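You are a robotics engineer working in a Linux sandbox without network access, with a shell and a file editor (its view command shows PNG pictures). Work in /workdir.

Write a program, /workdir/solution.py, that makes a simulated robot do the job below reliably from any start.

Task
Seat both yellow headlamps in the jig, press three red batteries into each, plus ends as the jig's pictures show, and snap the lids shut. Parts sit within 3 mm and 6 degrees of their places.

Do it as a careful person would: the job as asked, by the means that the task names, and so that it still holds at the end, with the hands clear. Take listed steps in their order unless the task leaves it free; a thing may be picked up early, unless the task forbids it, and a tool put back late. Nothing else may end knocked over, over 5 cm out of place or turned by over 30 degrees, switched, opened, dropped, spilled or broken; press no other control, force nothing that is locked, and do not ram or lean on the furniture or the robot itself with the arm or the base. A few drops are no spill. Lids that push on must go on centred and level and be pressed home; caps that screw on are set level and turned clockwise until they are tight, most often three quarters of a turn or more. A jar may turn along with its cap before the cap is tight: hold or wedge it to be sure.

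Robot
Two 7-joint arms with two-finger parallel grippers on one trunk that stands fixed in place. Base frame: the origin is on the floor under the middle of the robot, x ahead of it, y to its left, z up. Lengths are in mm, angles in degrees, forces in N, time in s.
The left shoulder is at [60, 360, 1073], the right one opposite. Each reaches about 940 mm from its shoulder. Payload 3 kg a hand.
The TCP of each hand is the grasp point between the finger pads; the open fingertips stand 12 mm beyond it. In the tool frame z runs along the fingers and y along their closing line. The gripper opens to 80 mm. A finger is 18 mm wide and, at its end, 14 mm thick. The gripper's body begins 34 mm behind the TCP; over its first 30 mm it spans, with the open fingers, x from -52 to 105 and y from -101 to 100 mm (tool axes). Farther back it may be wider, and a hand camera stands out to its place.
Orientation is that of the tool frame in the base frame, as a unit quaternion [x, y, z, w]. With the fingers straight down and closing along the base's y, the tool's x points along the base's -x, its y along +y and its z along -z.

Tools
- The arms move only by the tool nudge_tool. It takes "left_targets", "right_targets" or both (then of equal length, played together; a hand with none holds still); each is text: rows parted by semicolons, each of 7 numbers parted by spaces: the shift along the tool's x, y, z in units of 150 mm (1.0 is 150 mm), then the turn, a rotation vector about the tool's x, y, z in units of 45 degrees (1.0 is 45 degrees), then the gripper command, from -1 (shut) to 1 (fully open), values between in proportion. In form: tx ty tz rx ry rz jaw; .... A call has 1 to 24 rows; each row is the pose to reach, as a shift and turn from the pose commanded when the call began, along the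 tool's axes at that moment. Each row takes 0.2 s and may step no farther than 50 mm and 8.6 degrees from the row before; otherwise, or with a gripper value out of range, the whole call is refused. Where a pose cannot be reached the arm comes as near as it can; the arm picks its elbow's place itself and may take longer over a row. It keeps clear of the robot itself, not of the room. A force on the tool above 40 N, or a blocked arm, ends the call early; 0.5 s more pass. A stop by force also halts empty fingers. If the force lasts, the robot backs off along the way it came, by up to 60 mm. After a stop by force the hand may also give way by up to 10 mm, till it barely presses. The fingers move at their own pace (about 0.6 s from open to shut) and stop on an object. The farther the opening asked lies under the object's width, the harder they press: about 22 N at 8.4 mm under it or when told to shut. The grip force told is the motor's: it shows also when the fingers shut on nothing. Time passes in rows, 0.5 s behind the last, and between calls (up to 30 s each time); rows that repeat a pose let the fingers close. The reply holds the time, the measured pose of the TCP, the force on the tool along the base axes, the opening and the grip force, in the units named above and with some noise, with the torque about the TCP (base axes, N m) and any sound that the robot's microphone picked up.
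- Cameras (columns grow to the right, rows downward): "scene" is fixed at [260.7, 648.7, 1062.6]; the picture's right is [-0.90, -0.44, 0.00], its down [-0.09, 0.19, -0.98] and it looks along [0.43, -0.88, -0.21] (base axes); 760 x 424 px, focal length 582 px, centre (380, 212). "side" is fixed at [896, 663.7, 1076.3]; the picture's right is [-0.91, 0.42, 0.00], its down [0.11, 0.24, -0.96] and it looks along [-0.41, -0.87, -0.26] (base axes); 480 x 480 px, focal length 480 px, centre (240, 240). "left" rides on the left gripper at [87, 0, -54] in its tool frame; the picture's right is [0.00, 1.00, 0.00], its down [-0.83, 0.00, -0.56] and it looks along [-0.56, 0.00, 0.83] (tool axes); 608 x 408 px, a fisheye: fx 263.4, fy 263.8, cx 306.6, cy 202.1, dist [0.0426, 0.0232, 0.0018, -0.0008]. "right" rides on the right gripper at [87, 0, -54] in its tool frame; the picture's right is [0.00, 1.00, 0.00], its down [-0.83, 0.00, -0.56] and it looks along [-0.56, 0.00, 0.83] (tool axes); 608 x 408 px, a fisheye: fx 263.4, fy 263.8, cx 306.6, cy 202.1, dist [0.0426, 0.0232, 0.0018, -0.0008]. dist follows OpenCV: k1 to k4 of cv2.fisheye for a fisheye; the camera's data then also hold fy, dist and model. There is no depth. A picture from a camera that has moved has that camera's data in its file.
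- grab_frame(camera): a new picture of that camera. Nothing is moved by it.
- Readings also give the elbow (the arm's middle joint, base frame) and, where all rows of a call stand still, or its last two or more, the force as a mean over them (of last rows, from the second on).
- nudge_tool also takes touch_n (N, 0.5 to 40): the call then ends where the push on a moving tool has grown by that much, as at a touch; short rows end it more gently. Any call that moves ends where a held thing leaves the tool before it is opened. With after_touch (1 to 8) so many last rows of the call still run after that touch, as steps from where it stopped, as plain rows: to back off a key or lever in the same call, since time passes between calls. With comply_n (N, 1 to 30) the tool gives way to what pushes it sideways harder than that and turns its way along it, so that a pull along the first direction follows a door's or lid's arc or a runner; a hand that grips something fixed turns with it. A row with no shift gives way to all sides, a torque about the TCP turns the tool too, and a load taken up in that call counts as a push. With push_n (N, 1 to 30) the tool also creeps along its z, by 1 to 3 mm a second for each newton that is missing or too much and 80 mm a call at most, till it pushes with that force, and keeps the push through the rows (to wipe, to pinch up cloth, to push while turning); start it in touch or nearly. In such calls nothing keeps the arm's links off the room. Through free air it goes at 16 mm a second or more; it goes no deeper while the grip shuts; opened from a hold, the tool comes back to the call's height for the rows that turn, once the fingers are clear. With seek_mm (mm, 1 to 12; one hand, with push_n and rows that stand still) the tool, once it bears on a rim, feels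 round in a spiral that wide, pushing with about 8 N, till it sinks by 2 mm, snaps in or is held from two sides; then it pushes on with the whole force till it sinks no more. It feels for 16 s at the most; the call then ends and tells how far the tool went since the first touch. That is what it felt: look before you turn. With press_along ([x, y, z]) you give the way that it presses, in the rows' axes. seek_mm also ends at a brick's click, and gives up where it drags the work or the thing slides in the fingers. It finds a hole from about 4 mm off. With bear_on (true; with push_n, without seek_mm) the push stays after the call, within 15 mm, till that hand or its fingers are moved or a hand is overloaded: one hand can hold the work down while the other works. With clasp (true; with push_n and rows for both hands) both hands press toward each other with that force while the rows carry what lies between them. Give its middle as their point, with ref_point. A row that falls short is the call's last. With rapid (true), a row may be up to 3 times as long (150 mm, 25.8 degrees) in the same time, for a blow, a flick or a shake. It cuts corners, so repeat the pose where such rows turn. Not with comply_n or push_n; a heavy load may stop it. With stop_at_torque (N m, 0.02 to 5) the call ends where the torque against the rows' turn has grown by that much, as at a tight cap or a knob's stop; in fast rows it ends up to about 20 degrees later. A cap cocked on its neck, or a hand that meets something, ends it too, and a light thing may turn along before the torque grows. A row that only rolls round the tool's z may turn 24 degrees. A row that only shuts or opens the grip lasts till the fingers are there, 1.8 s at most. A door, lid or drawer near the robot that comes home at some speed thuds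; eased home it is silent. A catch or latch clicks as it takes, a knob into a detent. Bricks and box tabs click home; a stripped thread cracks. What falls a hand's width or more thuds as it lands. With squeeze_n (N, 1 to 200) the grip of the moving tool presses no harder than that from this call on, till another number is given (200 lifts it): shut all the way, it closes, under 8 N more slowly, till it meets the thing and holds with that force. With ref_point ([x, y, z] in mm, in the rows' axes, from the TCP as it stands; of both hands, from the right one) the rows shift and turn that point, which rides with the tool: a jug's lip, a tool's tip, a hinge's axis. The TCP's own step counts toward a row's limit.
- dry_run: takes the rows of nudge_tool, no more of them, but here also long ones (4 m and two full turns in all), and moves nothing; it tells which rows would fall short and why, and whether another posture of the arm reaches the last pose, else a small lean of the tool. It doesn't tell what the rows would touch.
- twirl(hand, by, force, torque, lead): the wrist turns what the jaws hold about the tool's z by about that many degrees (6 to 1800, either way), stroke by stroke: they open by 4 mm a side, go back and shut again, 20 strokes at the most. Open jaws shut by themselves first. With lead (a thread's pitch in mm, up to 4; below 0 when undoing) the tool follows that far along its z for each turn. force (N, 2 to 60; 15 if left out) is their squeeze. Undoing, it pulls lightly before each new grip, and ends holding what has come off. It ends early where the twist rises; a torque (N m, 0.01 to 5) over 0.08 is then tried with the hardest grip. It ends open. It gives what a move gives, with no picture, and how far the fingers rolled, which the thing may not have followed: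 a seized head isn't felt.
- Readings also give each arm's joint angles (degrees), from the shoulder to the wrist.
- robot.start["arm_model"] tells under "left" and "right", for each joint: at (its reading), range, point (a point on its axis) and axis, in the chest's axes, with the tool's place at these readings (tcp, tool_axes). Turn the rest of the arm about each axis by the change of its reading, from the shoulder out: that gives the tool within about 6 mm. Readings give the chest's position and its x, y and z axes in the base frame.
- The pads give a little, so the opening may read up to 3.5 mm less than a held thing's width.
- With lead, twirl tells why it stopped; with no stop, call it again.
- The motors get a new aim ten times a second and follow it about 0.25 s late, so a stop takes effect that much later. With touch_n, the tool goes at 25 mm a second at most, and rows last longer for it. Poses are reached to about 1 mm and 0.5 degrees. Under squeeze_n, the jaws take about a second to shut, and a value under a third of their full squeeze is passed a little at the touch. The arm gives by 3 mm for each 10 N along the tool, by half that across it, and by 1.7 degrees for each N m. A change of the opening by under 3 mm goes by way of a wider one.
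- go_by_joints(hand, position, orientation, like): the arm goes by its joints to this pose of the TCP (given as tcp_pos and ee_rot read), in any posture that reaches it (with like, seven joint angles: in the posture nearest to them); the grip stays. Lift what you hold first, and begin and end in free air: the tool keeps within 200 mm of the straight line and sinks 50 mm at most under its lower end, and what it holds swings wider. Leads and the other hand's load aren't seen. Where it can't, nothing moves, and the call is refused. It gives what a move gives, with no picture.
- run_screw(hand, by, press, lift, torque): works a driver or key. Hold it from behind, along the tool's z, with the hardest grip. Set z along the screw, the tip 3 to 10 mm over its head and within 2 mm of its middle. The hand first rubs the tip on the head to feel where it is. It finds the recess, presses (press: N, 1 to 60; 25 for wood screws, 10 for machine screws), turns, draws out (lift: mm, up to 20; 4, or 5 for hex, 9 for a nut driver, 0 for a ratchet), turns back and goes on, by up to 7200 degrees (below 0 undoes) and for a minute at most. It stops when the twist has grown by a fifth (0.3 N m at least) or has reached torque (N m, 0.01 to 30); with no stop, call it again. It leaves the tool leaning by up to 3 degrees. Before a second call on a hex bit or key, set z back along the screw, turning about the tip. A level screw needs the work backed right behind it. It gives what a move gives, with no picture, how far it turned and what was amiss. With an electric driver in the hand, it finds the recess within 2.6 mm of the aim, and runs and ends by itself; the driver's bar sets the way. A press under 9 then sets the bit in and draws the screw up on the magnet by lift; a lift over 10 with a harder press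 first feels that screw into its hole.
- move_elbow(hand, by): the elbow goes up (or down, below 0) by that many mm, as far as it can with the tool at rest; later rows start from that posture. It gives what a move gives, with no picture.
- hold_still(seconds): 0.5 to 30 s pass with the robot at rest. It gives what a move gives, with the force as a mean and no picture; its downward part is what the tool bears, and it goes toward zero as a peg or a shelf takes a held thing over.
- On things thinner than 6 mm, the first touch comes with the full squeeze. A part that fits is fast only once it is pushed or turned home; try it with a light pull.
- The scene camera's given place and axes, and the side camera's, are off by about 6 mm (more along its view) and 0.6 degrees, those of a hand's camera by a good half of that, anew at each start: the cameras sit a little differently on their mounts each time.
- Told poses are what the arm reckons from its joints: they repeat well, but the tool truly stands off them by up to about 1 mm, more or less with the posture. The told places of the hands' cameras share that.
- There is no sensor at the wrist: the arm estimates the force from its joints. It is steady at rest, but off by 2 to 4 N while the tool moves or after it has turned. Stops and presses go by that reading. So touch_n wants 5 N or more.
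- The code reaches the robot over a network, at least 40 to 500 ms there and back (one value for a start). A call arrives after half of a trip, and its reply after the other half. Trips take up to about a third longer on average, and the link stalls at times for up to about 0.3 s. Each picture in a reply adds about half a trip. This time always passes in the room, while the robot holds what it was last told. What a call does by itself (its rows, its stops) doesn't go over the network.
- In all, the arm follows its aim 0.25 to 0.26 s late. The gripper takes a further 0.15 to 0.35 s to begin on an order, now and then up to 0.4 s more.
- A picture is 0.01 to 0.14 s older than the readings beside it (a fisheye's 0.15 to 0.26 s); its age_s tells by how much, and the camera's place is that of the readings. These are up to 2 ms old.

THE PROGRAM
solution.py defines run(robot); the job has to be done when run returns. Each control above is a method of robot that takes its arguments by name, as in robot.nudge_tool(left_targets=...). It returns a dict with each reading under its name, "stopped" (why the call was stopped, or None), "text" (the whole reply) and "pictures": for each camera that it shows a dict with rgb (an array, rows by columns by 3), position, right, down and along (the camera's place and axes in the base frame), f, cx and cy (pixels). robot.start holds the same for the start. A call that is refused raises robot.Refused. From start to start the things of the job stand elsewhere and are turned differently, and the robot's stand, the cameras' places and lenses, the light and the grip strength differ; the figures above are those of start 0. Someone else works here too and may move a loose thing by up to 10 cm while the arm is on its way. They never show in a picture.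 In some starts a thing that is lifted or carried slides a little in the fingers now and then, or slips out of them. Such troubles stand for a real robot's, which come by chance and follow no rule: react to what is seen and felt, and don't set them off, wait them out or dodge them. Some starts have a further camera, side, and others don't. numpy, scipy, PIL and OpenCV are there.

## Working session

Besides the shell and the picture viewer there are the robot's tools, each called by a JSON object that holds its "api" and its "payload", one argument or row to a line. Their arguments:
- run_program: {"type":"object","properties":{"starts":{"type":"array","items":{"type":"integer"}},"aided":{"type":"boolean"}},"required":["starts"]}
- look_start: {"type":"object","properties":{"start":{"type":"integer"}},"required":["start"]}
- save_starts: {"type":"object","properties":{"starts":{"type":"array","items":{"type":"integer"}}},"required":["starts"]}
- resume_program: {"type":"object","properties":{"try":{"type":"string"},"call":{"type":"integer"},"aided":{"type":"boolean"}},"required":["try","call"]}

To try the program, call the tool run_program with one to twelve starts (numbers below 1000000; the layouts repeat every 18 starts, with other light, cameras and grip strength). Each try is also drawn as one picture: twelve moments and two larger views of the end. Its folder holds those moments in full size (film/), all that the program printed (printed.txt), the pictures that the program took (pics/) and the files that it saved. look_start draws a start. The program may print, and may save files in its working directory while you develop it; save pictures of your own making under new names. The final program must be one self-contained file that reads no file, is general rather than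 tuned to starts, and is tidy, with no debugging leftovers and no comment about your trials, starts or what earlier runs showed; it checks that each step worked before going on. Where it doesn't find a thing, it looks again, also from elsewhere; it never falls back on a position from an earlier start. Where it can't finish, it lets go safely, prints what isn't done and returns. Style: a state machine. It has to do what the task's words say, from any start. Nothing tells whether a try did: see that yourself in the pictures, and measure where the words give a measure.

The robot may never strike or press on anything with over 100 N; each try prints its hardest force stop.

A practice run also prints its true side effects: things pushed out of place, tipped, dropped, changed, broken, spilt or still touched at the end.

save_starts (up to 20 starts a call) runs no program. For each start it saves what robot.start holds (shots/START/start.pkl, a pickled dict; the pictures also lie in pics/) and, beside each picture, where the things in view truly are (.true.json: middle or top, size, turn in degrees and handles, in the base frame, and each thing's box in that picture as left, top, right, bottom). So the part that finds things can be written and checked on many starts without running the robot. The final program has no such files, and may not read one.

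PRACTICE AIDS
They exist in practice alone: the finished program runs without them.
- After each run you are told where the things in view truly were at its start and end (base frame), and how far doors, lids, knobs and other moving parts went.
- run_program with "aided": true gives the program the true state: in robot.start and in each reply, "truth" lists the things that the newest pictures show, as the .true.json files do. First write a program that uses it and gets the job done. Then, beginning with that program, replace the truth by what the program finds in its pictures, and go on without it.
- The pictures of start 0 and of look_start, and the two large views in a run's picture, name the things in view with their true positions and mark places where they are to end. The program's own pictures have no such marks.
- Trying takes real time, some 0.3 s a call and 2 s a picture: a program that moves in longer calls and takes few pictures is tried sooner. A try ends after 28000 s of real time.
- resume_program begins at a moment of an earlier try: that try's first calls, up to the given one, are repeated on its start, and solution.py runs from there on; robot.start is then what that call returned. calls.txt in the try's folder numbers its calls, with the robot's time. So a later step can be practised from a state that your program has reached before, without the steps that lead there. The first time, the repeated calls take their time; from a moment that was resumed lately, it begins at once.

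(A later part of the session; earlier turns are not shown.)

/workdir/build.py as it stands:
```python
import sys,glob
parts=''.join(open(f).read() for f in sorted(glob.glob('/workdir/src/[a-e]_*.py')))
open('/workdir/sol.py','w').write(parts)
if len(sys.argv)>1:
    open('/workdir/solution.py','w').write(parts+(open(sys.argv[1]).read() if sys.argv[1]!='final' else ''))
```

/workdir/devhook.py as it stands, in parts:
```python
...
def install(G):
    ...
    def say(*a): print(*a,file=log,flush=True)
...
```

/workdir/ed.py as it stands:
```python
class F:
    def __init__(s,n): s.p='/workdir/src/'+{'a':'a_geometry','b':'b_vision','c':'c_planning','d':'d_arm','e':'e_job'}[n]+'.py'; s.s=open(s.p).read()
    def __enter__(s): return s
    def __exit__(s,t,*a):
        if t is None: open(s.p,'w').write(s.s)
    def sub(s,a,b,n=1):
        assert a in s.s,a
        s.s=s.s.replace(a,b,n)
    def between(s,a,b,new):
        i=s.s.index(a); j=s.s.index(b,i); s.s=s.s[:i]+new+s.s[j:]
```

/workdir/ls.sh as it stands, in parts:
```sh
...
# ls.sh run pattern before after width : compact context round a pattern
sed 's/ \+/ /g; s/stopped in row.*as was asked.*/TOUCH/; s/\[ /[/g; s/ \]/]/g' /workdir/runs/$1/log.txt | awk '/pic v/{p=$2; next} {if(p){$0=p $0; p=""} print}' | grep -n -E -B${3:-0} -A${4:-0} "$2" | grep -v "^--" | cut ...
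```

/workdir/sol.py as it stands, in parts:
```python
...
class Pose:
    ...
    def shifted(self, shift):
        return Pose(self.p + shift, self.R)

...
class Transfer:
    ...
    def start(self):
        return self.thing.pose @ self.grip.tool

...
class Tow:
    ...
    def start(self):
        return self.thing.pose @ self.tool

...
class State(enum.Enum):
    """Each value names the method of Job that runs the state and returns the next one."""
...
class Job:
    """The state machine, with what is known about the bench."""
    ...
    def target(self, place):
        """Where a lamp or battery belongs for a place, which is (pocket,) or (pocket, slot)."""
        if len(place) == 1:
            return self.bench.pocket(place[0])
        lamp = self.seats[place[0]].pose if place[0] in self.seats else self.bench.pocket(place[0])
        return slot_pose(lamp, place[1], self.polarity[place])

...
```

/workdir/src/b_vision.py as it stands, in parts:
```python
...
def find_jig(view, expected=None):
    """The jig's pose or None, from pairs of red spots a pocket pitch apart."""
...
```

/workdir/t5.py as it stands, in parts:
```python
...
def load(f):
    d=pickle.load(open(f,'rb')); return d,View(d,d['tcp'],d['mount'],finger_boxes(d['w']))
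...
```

```bash
cd /workdir && python - <<'E'
from ed import F
with F('b') as f:
    f.sub('''    pose, score = max(fits, key=lambda fit: fit[1], default=(None, 0))
    find_jig.score=score
    if score < 0.0001:
        return None
''','''    if not fits:
        return None
    pose, _ = max(fits, key=lambda fit: fit[1])
''')
    f.sub('''    find_jig.support=support[0]; find_jig.pose=pose
    return pose if support[0] > 0.7 else None''','''    return pose if support[0] > 0.6 else None''')
E
cat > fault3.py <<'E'


# ---- dev hook
import sys; sys.path.insert(0,'/workdir')
import devhook
_errs=[[(1.8,0),(0,2.8)],[(-1.8,0),(1.6,-2.2)],[(2.8,0),(0,-2.8)]]
_seat,_choose,_locate=Job.seat_lamp,Job.choose,Job.locate
def _s(self):
    if not hasattr(self,'errs'): self.errs=list(_errs[int(abs(self.robot.start['left_tcp_pos'][0])*10)%3]); print('errs',self.errs)
    if len(self.errs)>1-len(self.seats):
        e=self.errs.pop(0); self.step.target=self.step.target.shifted(np.r_[e,0]); say('     ERR',e)
    return _seat(self)
def _c(self):
    return State.FINISH if len(self.seats)==2 else _choose(self)
Job.seat_lamp,Job.choose=_s,_c
devhook.install(globals())
E
python build.py fault3.py; python - <<'E'
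import pickle
for n in range(18): print(n,int(abs(pickle.load(open('/workdir/shots/%d/start.pkl'%n,'rb'))['left_tcp_pos'][0])*10)%3,end=' | ')
E
```

```text
0 1 | 1 2 | 2 1 | 3 0 | 4 2 | 5 2 | 6 2 | 7 1 | 8 1 | 9 1 | 10 0 | 11 1 | 12 1 | 13 2 | 14 2 | 15 0 | 16 2 | 17 2 | 
```

{"api": "run_program", "payload": {
  "starts": [10,8,4,15],
  "aided": true
}}

```text
start 10: the program ran to its end; ended at 103 s after 51 calls; force stops 0; side effects: none; picture: runs/029_start10/film.png
truly, at the start (base frame, mm): winter headlamp middle [642.0, 307.0, 759.0], turned -93.0 degrees; lithium battery middle [592.0, 107.0, 745.0], turned -118.0 degrees; lithium battery middle [801.0, -213.0, 745.0], turned 3.0 degrees; lithium battery middle [718.0, -182.0, 756.0], turned 2.0 degrees; winter headlamp middle [637.0, 208.0, 762.0], turned -3.0 degrees; lithium battery middle [704.0, -104.0, 756.0], turned 69.0 degrees; lithium battery middle [568.0, -120.0, 745.0], turned 93.0 degrees; lithium battery middle [598.0, -2.0, 745.0], turned -142.0 degrees; winter headlamp lid middle [601.0, 312.0, 765.0], turned to 180.0 degrees (shut 0.0, open 180.0); battery contact spring middle [641.0, 288.0, 773.0], slid to -0.0 (shut 0.0, open 3.0); lamp jig middle [717.0, 70.0, 762.0], turned -90.0 degrees; lamp kit board middle [725.0, 50.0, 751.0], turned -90.0 degrees; headlamp button middle [638.0, 229.0, 760.0], slid to -0.0 (shut 0.0, open 2.0); winter headlamp lid middle [635.0, 167.0, 768.0], turned to 180.0 degrees (shut 0.0, open 180.0); headlamp button middle [664.0, 306.0, 758.0], slid to -0.0 (shut 0.0, open 2.0)
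truly, at the end (base frame, mm): winter headlamp middle [735.0, 121.0, 777.0], turned 90.0 degrees; lithium battery middle [592.0, 107.0, 745.0], turned -118.0 degrees; lithium battery middle [801.0, -213.0, 745.0], turned 3.0 degrees; lithium battery middle [718.0, -182.0, 756.0], turned 2.0 degrees; winter headlamp middle [735.0, 20.0, 777.0], turned 90.0 degrees; lithium battery middle [704.0, -104.0, 756.0], turned 69.0 degrees; lithium battery middle [568.0, -120.0, 745.0], turned 93.0 degrees; lithium battery middle [598.0, -2.0, 745.0], turned -142.0 degrees; battery contact spring middle [735.0, 144.0, 784.0], slid to -0.0 (shut 0.0, open 3.0); headlamp button middle [714.0, 121.0, 776.0], slid to -0.0 (shut 0.0, open 2.0); door middle [100.0, -622.0, 999.0], turned to 0.0 degrees (shut 0.0, open 100.0); battery contact spring middle [723.0, 98.0, 784.0], slid to -0.0 (shut 0.0, open 3.0)
truly, parts that move: winter headlamp lid turns from 0 (shut) to 180 (open) degrees: 180 at the start, 180 to 180 on the way, 180 at the end; battery contact spring slides from 0 (shut) to 3 (open) mm: -0 at the start, -0 to -0 on the way, -0 at the end; headlamp button slides from 0 (shut) to 2 (open) mm: -0 at the start, -0 to -0 on the way, -0 at the end; winter headlamp lid turns from 0 (shut) to 180 (open) degrees: 180 at the start, 180 to 180 on the way, 180 at the end; door turns from 0 (shut) to 100 (open) degrees: 0 at the start, 0 to 0 on the way, 0 at the end; winter headlamp lid turns from 0 (shut) to 180 (open) degrees: 180 at the start, 180 to 180 on the way, 180 at the end; winter headlamp lid turns from 0 (shut) to 180 (open) degrees: 180 at the start, 180 to 180 on the way, 180 at the end; winter headlamp lid turns from 0 (shut) to 180 (open) degrees: 180 at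 the start, 180 to 180 on the way, 180 at the end
errs [(1.8, 0), (0, 2.8)]
A headlamp is seated.
A headlamp is seated.
Not done: the right headlamp has only 0 of its 3 batteries and is open; the left headlamp has only 0 of its 3 batteries and is open

start 8: the program ran to its end; ended at 96 s after 47 calls; force stops 0; side effects: none; picture: runs/029_start8/film.png
truly, at the start (base frame, mm): winter headlamp middle [654.0, 170.0, 761.0], turned 46.0 degrees; lithium battery middle [560.0, -68.0, 745.0], turned 76.0 degrees; lithium battery middle [584.0, 1.0, 745.0], turned -92.0 degrees; lithium battery middle [604.0, -64.0, 751.0], turned 163.0 degrees; winter headlamp middle [791.0, 193.0, 761.0], turned 24.0 degrees; lithium battery middle [588.0, -115.0, 745.0], turned 20.0 degrees; lithium battery middle [825.0, -296.0, 756.0], turned -179.0 degrees; lithium battery middle [590.0, -178.0, 745.0], turned 72.0 degrees; headlamp button middle [639.0, 185.0, 760.0], slid to -0.0 (shut 0.0, open 2.0); winter headlamp lid middle [684.0, 141.0, 768.0], turned to 180.0 degrees (shut 0.0, open 180.0); headlamp button middle [782.0, 212.0, 760.0], slid to -0.0 (shut 0.0, open 2.0); battery contact spring middle [775.0, 173.0, 768.0], slid to -0.0 (shut 0.0, open 3.0); winter headlamp lid middle [808.0, 155.0, 768.0], turned to 180.0 degrees (shut 0.0, open 180.0); lamp jig middle [718.0, -30.0, 762.0], turned -90.0 degrees; lamp kit board middle [725.0, -50.0, 751.0], turned -90.0 degrees
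truly, at the end (base frame, mm): winter headlamp middle [735.0, -81.0, 777.0], turned 90.0 degrees; lithium battery middle [560.0, -68.0, 745.0], turned 76.0 degrees; lithium battery middle [584.0, 1.0, 745.0], turned -92.0 degrees; lithium battery middle [604.0, -64.0, 751.0], turned 163.0 degrees; winter headlamp middle [735.0, 21.0, 777.0], turned 90.0 degrees; lithium battery middle [588.0, -115.0, 745.0], turned 20.0 degrees; lithium battery middle [825.0, -296.0, 756.0], turned -179.0 degrees; lithium battery middle [590.0, -178.0, 745.0], turned 72.0 degrees; battery contact spring middle [724.0, -104.0, 784.0], slid to -0.0 (shut 0.0, open 3.0)
truly, parts that move: headlamp button slides from 0 (shut) to 2 (open) mm: -0 at the start, -0 to -0 on the way, -0 at the end; winter headlamp lid turns from 0 (shut) to 180 (open) degrees: 180 at the start, 180 to 180 on the way, 180 at the end; battery contact spring slides from 0 (shut) to 3 (open) mm: -0 at the start, -0 to -0 on the way, -0 at the end; winter headlamp lid turns from 0 (shut) to 180 (open) degrees: 180 at the start, 180 to 180 on the way, 180 at the end; winter headlamp lid turns from 0 (shut) to 180 (open) degrees: 180 at the start, 180 to 180 on the way, 180 at the end; winter headlamp lid turns from 0 (shut) to 180 (open) degrees: 180 at the start, 180 to 180 on the way, 180 at the end; winter headlamp lid turns from 0 (shut) to 180 (open) degrees: 180 at the start, 180 to 180 on the way, 180 at the end; winter headlamp lid turns from 0 (shut) to 180 (open) degrees: 180 at the start, 180 to 180 on the way, 180 at the end
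errs [(-1.8, 0), (1.6, -2.2)]
A headlamp is seated.
A headlamp is seated.
Not done: the right headlamp has only 0 of its 3 batteries and is open; the left headlamp has only 0 of its 3 batteries and is open

start 4: the program ran to its end; ended at 111 s after 59 calls; force stops 0; side effects: none; picture: runs/029_start4/film.png
truly, at the start (base frame, mm): winter headlamp middle [644.0, 279.0, 756.0], turned 63.0 degrees; lithium battery middle [661.0, -298.0, 745.0], turned -28.0 degrees; lithium battery middle [563.0, 53.0, 745.0], turned -176.0 degrees; lithium battery middle [600.0, -120.0, 745.0], turned 82.0 degrees; winter headlamp middle [823.0, 258.0, 759.0], turned -159.0 degrees; lithium battery middle [705.0, -159.0, 756.0], turned 142.0 degrees; lithium battery middle [601.0, -266.0, 745.0], turned -51.0 degrees; lithium battery middle [623.0, -175.0, 756.0], turned 53.0 degrees; headlamp button middle [625.0, 289.0, 755.0], slid to -0.0 (shut 0.0, open 2.0); winter headlamp lid middle [682.0, 262.0, 763.0], turned to 180.0 degrees (shut 0.0, open 180.0); winter headlamp lid middle [807.0, 296.0, 752.0], turned to 179.7 degrees (shut 0.0, open 180.0); lamp jig middle [718.0, 20.0, 762.0], turned -90.0 degrees; lamp kit board middle [725.0, 0.0, 751.0], turned -90.0 degrees
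truly, at the end (base frame, mm): winter headlamp middle [736.0, -31.0, 777.0], turned 90.0 degrees; lithium battery middle [661.0, -298.0, 745.0], turned -28.0 degrees; lithium battery middle [563.0, 53.0, 745.0], turned -176.0 degrees; lithium battery middle [600.0, -120.0, 745.0], turned 82.0 degrees; winter headlamp middle [735.0, 69.0, 777.0], turned 90.0 degrees; lithium battery middle [705.0, -159.0, 756.0], turned 142.0 degrees; lithium battery middle [601.0, -266.0, 745.0], turned -51.0 degrees; lithium battery middle [623.0, -175.0, 756.0], turned 53.0 degrees
truly, parts that move: headlamp button slides from 0 (shut) to 2 (open) mm: -0 at the start, -0 to -0 on the way, -0 at the end; winter headlamp lid turns from 0 (shut) to 180 (open) degrees: 180 at the start, 180 to 180 on the way, 180 at the end; winter headlamp lid turns from 0 (shut) to 180 (open) degrees: 179.7 at the start, 179.5 to 179.7 on the way, 179.5 at the end; battery contact spring slides from 0 (shut) to 3 (open) mm: -0 at the start, -0 to -0 on the way, -0 at the end; winter headlamp lid turns from 0 (shut) to 180 (open) degrees: 180 at the start, 179.6 to 180 on the way, 180 at the end; winter headlamp lid turns from 0 (shut) to 180 (open) degrees: 179.6 at the start, 179.6 to 179.6 on the way, 179.6 at the end; winter headlamp lid turns from 0 (shut) to 180 (open) degrees: 180 at the start, 180 to 180 on the way, 180 at the end; winter headlamp lid turns from 0 (shut) to 180 (open) degrees: 180 at the start, 180 to 180 on the way, 180 at the end
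A lamp is no longer where it was seen.
errs [(2.8, 0), (0, -2.8)]
A headlamp is seated.
A headlamp is seated.
Not done: the right headlamp has only 0 of its 3 batteries and is open; the left headlamp has only 0 of its 3 batteries and is open

start 15: the program ran to its end; ended at 116 s after 60 calls; force stops 0; side effects: none; picture: runs/029_start15/film.png
truly, at the start (base frame, mm): winter headlamp middle [601.0, 137.0, 757.0], turned 63.0 degrees; lithium battery middle [684.0, -322.0, 756.0], turned -171.0 degrees; lithium battery middle [575.0, -247.0, 745.0], turned 177.0 degrees; lithium battery middle [589.0, -36.0, 745.0], turned 93.0 degrees; winter headlamp middle [796.0, 138.0, 761.0], turned 13.0 degrees; lithium battery middle [578.0, -119.0, 745.0], turned 71.0 degrees; lithium battery middle [627.0, -94.0, 756.0], turned -133.0 degrees; lithium battery middle [637.0, -311.0, 756.0], turned -104.0 degrees; winter headlamp lid middle [635.0, 118.0, 773.0], turned to 180.0 degrees (shut 0.0, open 180.0); headlamp button middle [583.0, 147.0, 750.0], slid to -0.0 (shut 0.0, open 2.0); battery contact spring middle [771.0, 144.0, 768.0], slid to -0.0 (shut 0.0, open 3.0); battery contact spring middle [776.0, 121.0, 768.0], slid to -0.0 (shut 0.0, open 3.0); headlamp button middle [791.0, 159.0, 760.0], slid to -0.0 (shut 0.0, open 2.0); lamp jig middle [718.0, -80.0, 762.0], turned -90.0 degrees; lamp kit board middle [725.0, -100.0, 751.0], turned -90.0 degrees; winter headlamp lid middle [805.0, 98.0, 768.0], turned to 180.0 degrees (shut 0.0, open 180.0)
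truly, at the end (base frame, mm): winter headlamp middle [735.0, -129.0, 777.0], turned 90.0 degrees; lithium battery middle [684.0, -322.0, 756.0], turned -171.0 degrees; lithium battery middle [575.0, -247.0, 745.0], turned 177.0 degrees; lithium battery middle [589.0, -36.0, 745.0], turned 93.0 degrees; winter headlamp middle [736.0, -30.0, 777.0], turned 90.0 degrees; lithium battery middle [578.0, -119.0, 745.0], turned 71.0 degrees; lithium battery middle [627.0, -94.0, 756.0], turned -133.0 degrees; lithium battery middle [637.0, -311.0, 756.0], turned -104.0 degrees; headlamp button middle [714.0, -129.0, 776.0], slid to -0.0 (shut 0.0, open 2.0); battery contact spring middle [735.0, -106.0, 784.0], slid to -0.0 (shut 0.0, open 3.0)
truly, parts that move: winter headlamp lid turns from 0 (shut) to 180 (open) degrees: 180 at the start, 180 to 180 on the way, 180 at the end; headlamp button slides from 0 (shut) to 2 (open) mm: -0 at the start, -0 to -0 on the way, -0 at the end; battery contact spring slides from 0 (shut) to 3 (open) mm: -0 at the start, -0 to -0 on the way, -0 at the end; winter headlamp lid turns from 0 (shut) to 180 (open) degrees: 180 at the start, 180 to 180 on the way, 180 at the end; winter headlamp lid turns from 0 (shut) to 180 (open) degrees: 180 at the start, 180 to 180 on the way, 180 at the end; winter headlamp lid turns from 0 (shut) to 180 (open) degrees: 180 at the start, 180 to 180 on the way, 180 at the end; winter headlamp lid turns from 0 (shut) to 180 (open) degrees: 180 at the start, 180 to 180 on the way, 180 at the end; winter headlamp lid turns from 0 (shut) to 180 (open) degrees: 180 at the start, 180 to 180 on the way, 180 at the end
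Drawing a lamp clear of its neighbours.
errs [(1.8, 0), (0, 2.8)]
A headlamp is seated.
A headlamp is seated.
Not done: the right headlamp has only 0 of its 3 batteries and is open; the left headlamp has only 0 of its 3 batteries and is open
```

```bash
cd /workdir && for r in 10 8 4 15; do echo == $r; awk '/ERR/{p=1} /^choose/{p=0} p' runs/029_start$r/log.txt | grep -E "ERR|w 6[3-7]|track (JIG|OPEN)" | sed 's/ \+/ /g; s/stopped in row.*/TOUCH/; s/ e-\?[0-9]* / /' | cut -c1-125; done
```

```text
== 10
 ERR (1.8, 0)
 #24 t=52 l [737.4 20.7 798.9] yaw 0 lean 0 f [ 2.2 1.1 -3.1] w 65.3 
 #25 t=54 l [736.7 19.2 790.3] yaw -0 lean 1 f [-2.9 -1. 0.8] w 65.3 TOUCH
 #26 t=56 l [736.7 20.4 799.3] yaw 0 lean 1 f [-0.6 -1.1 0.3] w 65.3 
 #27 t=58 l [736.2 19.7 789.1] yaw 0 lean 1 f [-2.5 1.5 0.8] w 65.3 TOUCH
 track JIG [718.4 70.8 767.4] d [0. 0.6 0. ] [0. 0. 0.1] sup 1.00 TRUE [718.0, 70.0, 762.0] y-90.0 t0
 track OPEN_LAMP [735.5 20.2 788.6] d [ 0.5 -0.6 0.2] [ 1.1 -2.3 -0.2] sup 0.59 TRUE [735.0, 20.0, 777.0] y90.0 t0
 ERR (0, 2.8)
 #44 t=91 l [734.4 123.7 802.5] yaw -1 lean 1 f [ 5. 1.4 -2.7] w 65.3 
 #45 t=93 l [734.7 121.7 791.2] yaw -0 lean 1 f [-0.2 -1. -0.2] w 65.3 TOUCH
 track JIG [718.3 70.9 767.4] d [ 0. 0.5 -0. ] [ 0. -0. 0.1] sup 1.00 TRUE [718.0, 70.0, 762.0] y-90.0 t0
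 track OPEN_LAMP [735.3 121.8 788.5] d [0.3 0.9 0.1] [-0.4 -2.1 -0.4] sup 0.56 TRUE [735.0, 121.0, 777.0] y90.0 t0
== 8
 ERR (-1.8, 0)
 #24 t=55 l [734.6 20.6 799.3] yaw 1 lean 0 f [ 3.9 1.3 -1.9] w 65.5 
 #25 t=57 l [735.8 21.3 787.9] yaw 1 lean 0 f [-0.1 0.5 0.4] w 65.5 TOUCH
 track JIG [719.1 -29.3 767.5] d [ 0.3 0.2 -0. ] [ 0. -0. 0.1] sup 1.00 TRUE [717.0, -30.0, 762.0] y-90.0 t0
 track OPEN_LAMP [735.5 21.4 787.8] d [-0.2 0.6 -0.7] [ 0. -2.4 -0.1] sup 0.55 TRUE [735.0, 21.0, 777.0] y90.0 t0
 ERR (1.6, -2.2)
 #40 t=82 l [734.6 -82. 802. ] yaw 0 lean 10 f [ 4.2 -0.8 -0.7] w 65.2 
 #41 t=85 l [735. -80.8 790.2] yaw 0 lean 10 f [-2.2 2.1 0.2] w 65.2 TOUCH
 track JIG [718.9 -29.4 767.5] d [ 0.1 -0.1 0. ] [0. 0. 0.] sup 1.00 
 track OPEN_LAMP [736.3 -80.8 788.9] d [ 0.6 -1.4 0.3] [ 0.3 -1.4 -0.2] sup 0.52 TRUE [735.0, -81.0, 777.0] y90.0 t0
== 4
 ERR (2.8, 0)
 #28 t=57 l [737.8 -29.7 799.3] yaw -0 lean 1 f [-0.2 -2.4 -2.8] w 65.2 
 #29 t=59 l [737.7 -29.3 792.7] yaw -0 lean 1 f [0.6 2.5 2. ] w 65.2 TOUCH
 #30 t=60 l [736.2 -30.9 799.1] yaw -0 lean 1 f [-1.5 2.2 1.7] w 65.2 
 #31 t=62 l [735.1 -31. 789.1] yaw 0 lean 1 f [-1.1 -2.1 -0.9] w 65.2 TOUCH
 track JIG [719.2 18.9 767. ] d [ 1.3 -0.7 -0. ] [-0. -0. -0.2] sup 1.00 TRUE [718.0, 20.0, 762.0] y-90.0 t0
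 track OPEN_LAMP [736.4 -32.3 788.6] d [ 0.4 -1.2 0.7] [ 3. -1.3 0.3] sup 0.57 TRUE [736.0, -31.0, 777.0] y90.0 t0
 ERR (0, -2.8)
 #46 t=89 l [735.7 65.5 798.9] yaw -180 lean 0 f [ 0. 0.5 -1.3] w 65.2 
 #47 t=90 l [735.9 67. 791.1] yaw -180 lean 0 f [2.2 1.7 2. ] w 65.2 TOUCH
 #48 t=92 l [733.2 65.1 798.6] yaw -181 lean 1 f [ 1.6 -0.9 1.3] w 65.2 
 #49 t=94 l [734.4 66.2 792.3] yaw -180 lean 0 f [-0.1 0.5 0.5] w 65.2 TOUCH
 #50 t=95 l [735.9 64.5 798.2] yaw -180 lean 0 f [-0.5 1.9 -2.1] w 65.2 
 #51 t=96 l [736.9 66.5 791.9] yaw -180 lean 0 f [-0.4 -1.7 1.9] w 65.2 TOUCH
 #52 t=98 l [734.8 66.6 798.6] yaw -181 lean 0 f [-0.8 -2.4 1.2] w 65.2 
 #53 t=100 l [735.6 68. 789.4] yaw -181 lean 0 f [-0.5 2.7 0.7] w 65.2 TOUCH
 track JIG [719. 21.7 767. ] d [-0.2 2.8 -0. ] [ 0. -0. 0.2] sup 1.00 TRUE [718.0, 20.0, 762.0] y-90.0 t0
 track OPEN_LAMP [735.6 70.1 789.9] d [ 0.2 -1.7 1.9] [ 0.9 -1.3 -0.4] sup 0.46 TRUE [735.0, 69.0, 777.0] y90.0 t0
== 15
 ERR (1.8, 0)
 #33 t=68 l [735.8 -31. 800.2] yaw -0 lean 10 f [-3.1 3.3 1.6] w 65.1 
 #34 t=70 l [734.9 -31.8 791.9] yaw 0 lean 10 f [-2.1 0.1 0.8] w 65.1 TOUCH
 #35 t=71 l [735.2 -30.1 800.9] yaw -0 lean 10 f [ 0.8 -0.1 -1.2] w 65.1 
 #36 t=73 l [734.4 -30.7 791.4] yaw 0 lean 10 f [-0.2 -0.3 1.3] w 65.1 TOUCH
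 track JIG [718.2 -81.1 767.5] d [ 0.6 -0.3 0. ] [0. 0. 0.1] sup 1.00 TRUE [718.0, -80.0, 762.0] y-90.0 t0
 track OPEN_LAMP [735.2 -31.6 789.3] d [ 0.4 -0.5 0.8] [ 0.9 -0.5 -0. ] sup 0.59 TRUE [735.0, -30.0, 777.0] y90.0 t0
 ERR (0, 2.8)
 #53 t=104 r [ 735. -127. 801.2] yaw 0 lean 1 f [ 1.1 -0.4 3.2] w 64.9 
 #54 t=106 r [ 735. -127.8 791. ] yaw 0 lean 1 f [ 0.2 -0.2 -1.6] w 64.9 TOUCH
 track JIG [717.5 -79.6 767.5] d [0. 0.4 0. ] [ 0. 0. -0.5] sup 1.00 
 track OPEN_LAMP [ 734.5 -128.5 787.5] d [ 0.5 1.1 -1. ] [ 0.1 -2.4 0.2] sup 0.60 TRUE [735.0, -129.0, 777.0] y90.0 t0
```

```bash
cd /workdir && python build.py final && cp solution.py final_v3.py && diff final_v2.py solution.py; awk 'length>120{print FILENAME": "FNR}' solution.py; python -m pyflakes solution.py 2>&1 | head; grep -nE "open\(|pickle|devhook|import sys|truth" solution.py
```

```text
31c31
< POCKET_X, POCKET_Y = 17.3, 50.0
---
> POCKET_X, POCKET_Y = 16.7, 50.0
362,364c362,368
<         """The pose near an expected one, and the share of its edges that the view shows there."""
<         pose, _ = self.search([view], [expected], spread, (2, 2, 1.5, 1.2, 1, 1), count=400)
<         pose, support = self.refine([view], pose, spread, expected)
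---
>         """The pose near an expected one, and the share of its edges that the view shows there.
>         Glare can feign edges, so a fit that lies far off has to be clearly the better one."""
>         def merit(fit):
>             return fit[1][0] - 0.01 * norm((expected.inverse() @ fit[0].p) / np.maximum(spread[:3], 0.1)) ** 2
> 
>         found, _ = self.search([view], [expected], spread, (2, 2, 1.5, 1.2, 1, 1), count=400)
>         pose, support = max((self.refine([view], start, spread, expected) for start in (found, expected)), key=merit)
436,454c440,454
< def find_jig(views, expected=None):
<     """The jig and the plus direction of each slot, from pairs of red spots a pocket pitch apart."""
<     guesses = []
<     for view in views:
<         spots = peaks(cv2.GaussianBlur(view.layers[..., RED] * view.mask, (0, 0), 4), 0.12, 11)[:25]
<         rays = [ray / -ray[2] for ray in view.rays(spots[:, ::-1].astype(float)) if ray[2] < -0.3]
<         for a, b in itertools.permutations(rays, 2):
<             distance, across = 2 * POCKET_Y / norm(b - a), unit(b - a)
<             middle = view.camera.p + distance * (a + b) / 2
<             if across[1] > 0.5 and 100 < distance < 500 and (not expected or abs(middle[2] - expected.p[2]) < 10):
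<                 guesses.append((view, Pose(middle, upright(np.cross(across, Z))) @ Pose((-PICTURE_X, 0, 0))))
<     bars = jig_outline()
<     guesses.sort(key=lambda g: -bars.contrast([g[0]], g[1].p[None], g[1].R[None], 2.0)[0])
<     best = None
<     for guess in [guess for _, guess in guesses[:6]] + [expected] * bool(expected):
<         pose, score = bars.search(views, [guess], np.r_[3, 4, 5, 0, 0, 2], (2, 2, 2, 1.5, 1.5, 1.2, 1.2))
<         if best is None or score > best[1]:
<             best = pose, score
<     if best is None:
---
> def find_jig(view, expected=None):
>     """The jig's pose or None, from pairs of red spots a pocket pitch apart."""
>     spots = peaks(cv2.GaussianBlur(view.layers[..., RED] * view.mask, (0, 0), 4), 0.12, 11)[:25]
>     rays = [ray / -ray[2] for ray in view.rays(spots[:, ::-1].astype(float)) if ray[2] < -0.3]
>     bars, guesses, fits = jig_outline(), [], []
>     for a, b in itertools.permutations(rays, 2):
>         distance, across = 2 * POCKET_Y / norm(b - a), unit(b - a)
>         middle = view.camera.p + distance * (a + b) / 2
>         if across[1] > 0.5 and 100 < distance < 500 and (not expected or abs(middle[2] - expected.p[2]) < 15):
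>             guesses.append(Pose(middle, upright(np.cross(across, Z))) @ Pose((-PICTURE_X, 0, 0)))
>     guesses.sort(key=lambda guess: -bars.contrast([view], guess.p[None], guess.R[None], 2.0)[0])
>     for guess in guesses[:6] + [expected] * bool(expected):
>         starts = [guess @ Pose(rows * PICTURE_PITCH * X) for rows in (-1, 0, 1)]
>         fits.append(bars.search([view], starts, np.r_[3, 4, 5, 0, 0, 2], (2, 2, 2, 1.5, 1.5, 1.2, 1.2), count=600))
>     if not fits:
456,458c456,458
<     polarity = read_polarity(views, best[0])
<     pose, support = jig_outline(polarity).refine(views, best[0], np.r_[10, 10, 10, 0, 0, 5])
<     return (pose, polarity) if support.max() > 0.7 else None
---
>     pose, _ = max(fits, key=lambda fit: fit[1])
>     pose, support = jig_outline(read_polarity([(view, pose)])).refine([view], pose, np.r_[10, 10, 10, 0, 0, 5])
>     return pose if support[0] > 0.6 else None
461,463c461,464
< def read_polarity(views, jig):
<     """For each (pocket, slot), the sign of the jig's y toward which the picture's white plus end lies."""
<     polarity = {}
---
> def read_polarity(sightings):
>     """For each (pocket, slot), the sign of the jig's y toward which the picture's white plus end lies.
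>     Each sighting is a view with the jig's pose in it."""
>     polarity, ends = {}, np.array([15, 17, 19, 21.0])
465,467c466,467
<         row = jig @ Pose((PICTURE_X + (slot - 1) * PICTURE_PITCH, (2 * pocket - 1) * POCKET_Y, 0))
<         ends = np.array([15, 17, 19, 21.0])
<         patches = [view.patch(row, np.arange(-3, 4.0), np.r_[-ends, ends]) for view in views]
---
>         row = Pose((PICTURE_X + (slot - 1) * PICTURE_PITCH, (2 * pocket - 1) * POCKET_Y, 0))
>         patches = [view.patch(jig @ row, np.arange(-3, 4.0), np.r_[-ends, ends]) for view, jig in sightings]
1200,1203d1199
<     def seek(self):
<         """Bear down lightly and feel about until the load sinks in."""
<         self.play([self.tool] * 3, push_n=8, seek_mm=6, press_along=(-self.tool.R[2]).tolist())
< 
1239a1236
> POCKET_TRIES = ((0, 0), (-1.2, 0), (1.2, 0), (0, 1.8), (0, -1.8), (-2.3, 0), (2.3, 0))   # round a lamp's target
1423c1420,1421
<         """The jig stands loose on its board, so it is measured anew where a view shows its pictures."""
---
>         """The jig stands loose on its board, so it is measured anew where a view shows its pictures.
>         Their rows look alike, so a large shift is believed only from a view of them all."""
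1425c1423
<         if support > 0.35:
---
>         if support > (0.35 if norm(pose.p - expected.p) < 4 else 0.75):
1457,1458c1455,1456
<         found = find_jig(views)
<         if not found:
---
>         jig = find_jig(views[0]) or find_jig(views[1])
>         if not jig:
1460c1458
<         self.bench = Bench(found[0])
---
>         self.bench = Bench(jig)
1462c1460
<         close = [self.look_at(hand, self.bench.jig @ (-20, 0, 0), 190, self.bench.jig.R @ (0.3, side, -1))
---
>         close = [self.look_at(hand, jig @ (-20, 0, 0), 190, jig.R @ (0.3, side, -1))
1464,1465c1462,1463
<         found = find_jig(close, self.bench.jig)
<         if not found:
---
>         sightings = [(view, pose) for view in close if (pose := find_jig(view, jig))]
>         if not sightings:
1467c1465,1466
<         self.bench = Bench(found[0])
---
>         *middle, yaw = np.mean([np.r_[pose.p, pose.yaw()] for _, pose in sightings], axis=0)
>         self.bench = Bench(level(middle, yaw))
1471c1470
<         self.polarity = found[1]
---
>         self.polarity = read_polarity(sightings)
1500c1499
<         found = find_jig([view], before)
---
>         found = find_jig(view, before)
1502c1501
<             self.measure_jig(view, Pose(np.r_[found[0].p[:2], before.p[2]], found[0].R), 2)
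---
>             self.measure_jig(view, Pose(np.r_[found.p[:2], before.p[2]], found.R), 2)
1670,1676c1669,1678
<     def lower(self, beyond, tolerance, seek=False):
<         """Lower the load till it touches, or to a little beyond its target, and let go there."""
<         arm, step, tool = self.arm, self.step, self.step.end()
<         arm.move([tool.shifted(12 * Z)], step=12)
<         arm.feel(tool.shifted(-beyond * Z), 6, 2)
<         if seek and arm.tool.p[2] > tool.p[2] + tolerance:
<             arm.seek()
---
>     def lower(self, beyond, tolerance, tries=((0, 0),)):
>         """Lower the load till it touches, or to a little beyond its target, and let go there.
>         Where it stops too high, it is lifted for the next try: sliding it about would drag the jig along."""
>         arm, step = self.arm, self.step
>         for x, y in tries:
>             tool = step.end().shifted(step.target.R @ (x, y, 0))
>             arm.move([tool.shifted(12 * Z)], step=12)
>             arm.feel(tool.shifted(-beyond * Z), 6, 2)
>             if arm.tool.p[2] <= tool.p[2] + tolerance:
>                 break
1696,1697c1698,1699
<         self.lower(4, 3.5, seek=True)
<         view = self.look_at(self.arm.name, lamp.middle(), 170)
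---
>         self.lower(4, 3, POCKET_TRIES)
>         view = self.look_at(self.arm.name, lamp.pose.p, 170)
python3.13: No module named pyflakes
```

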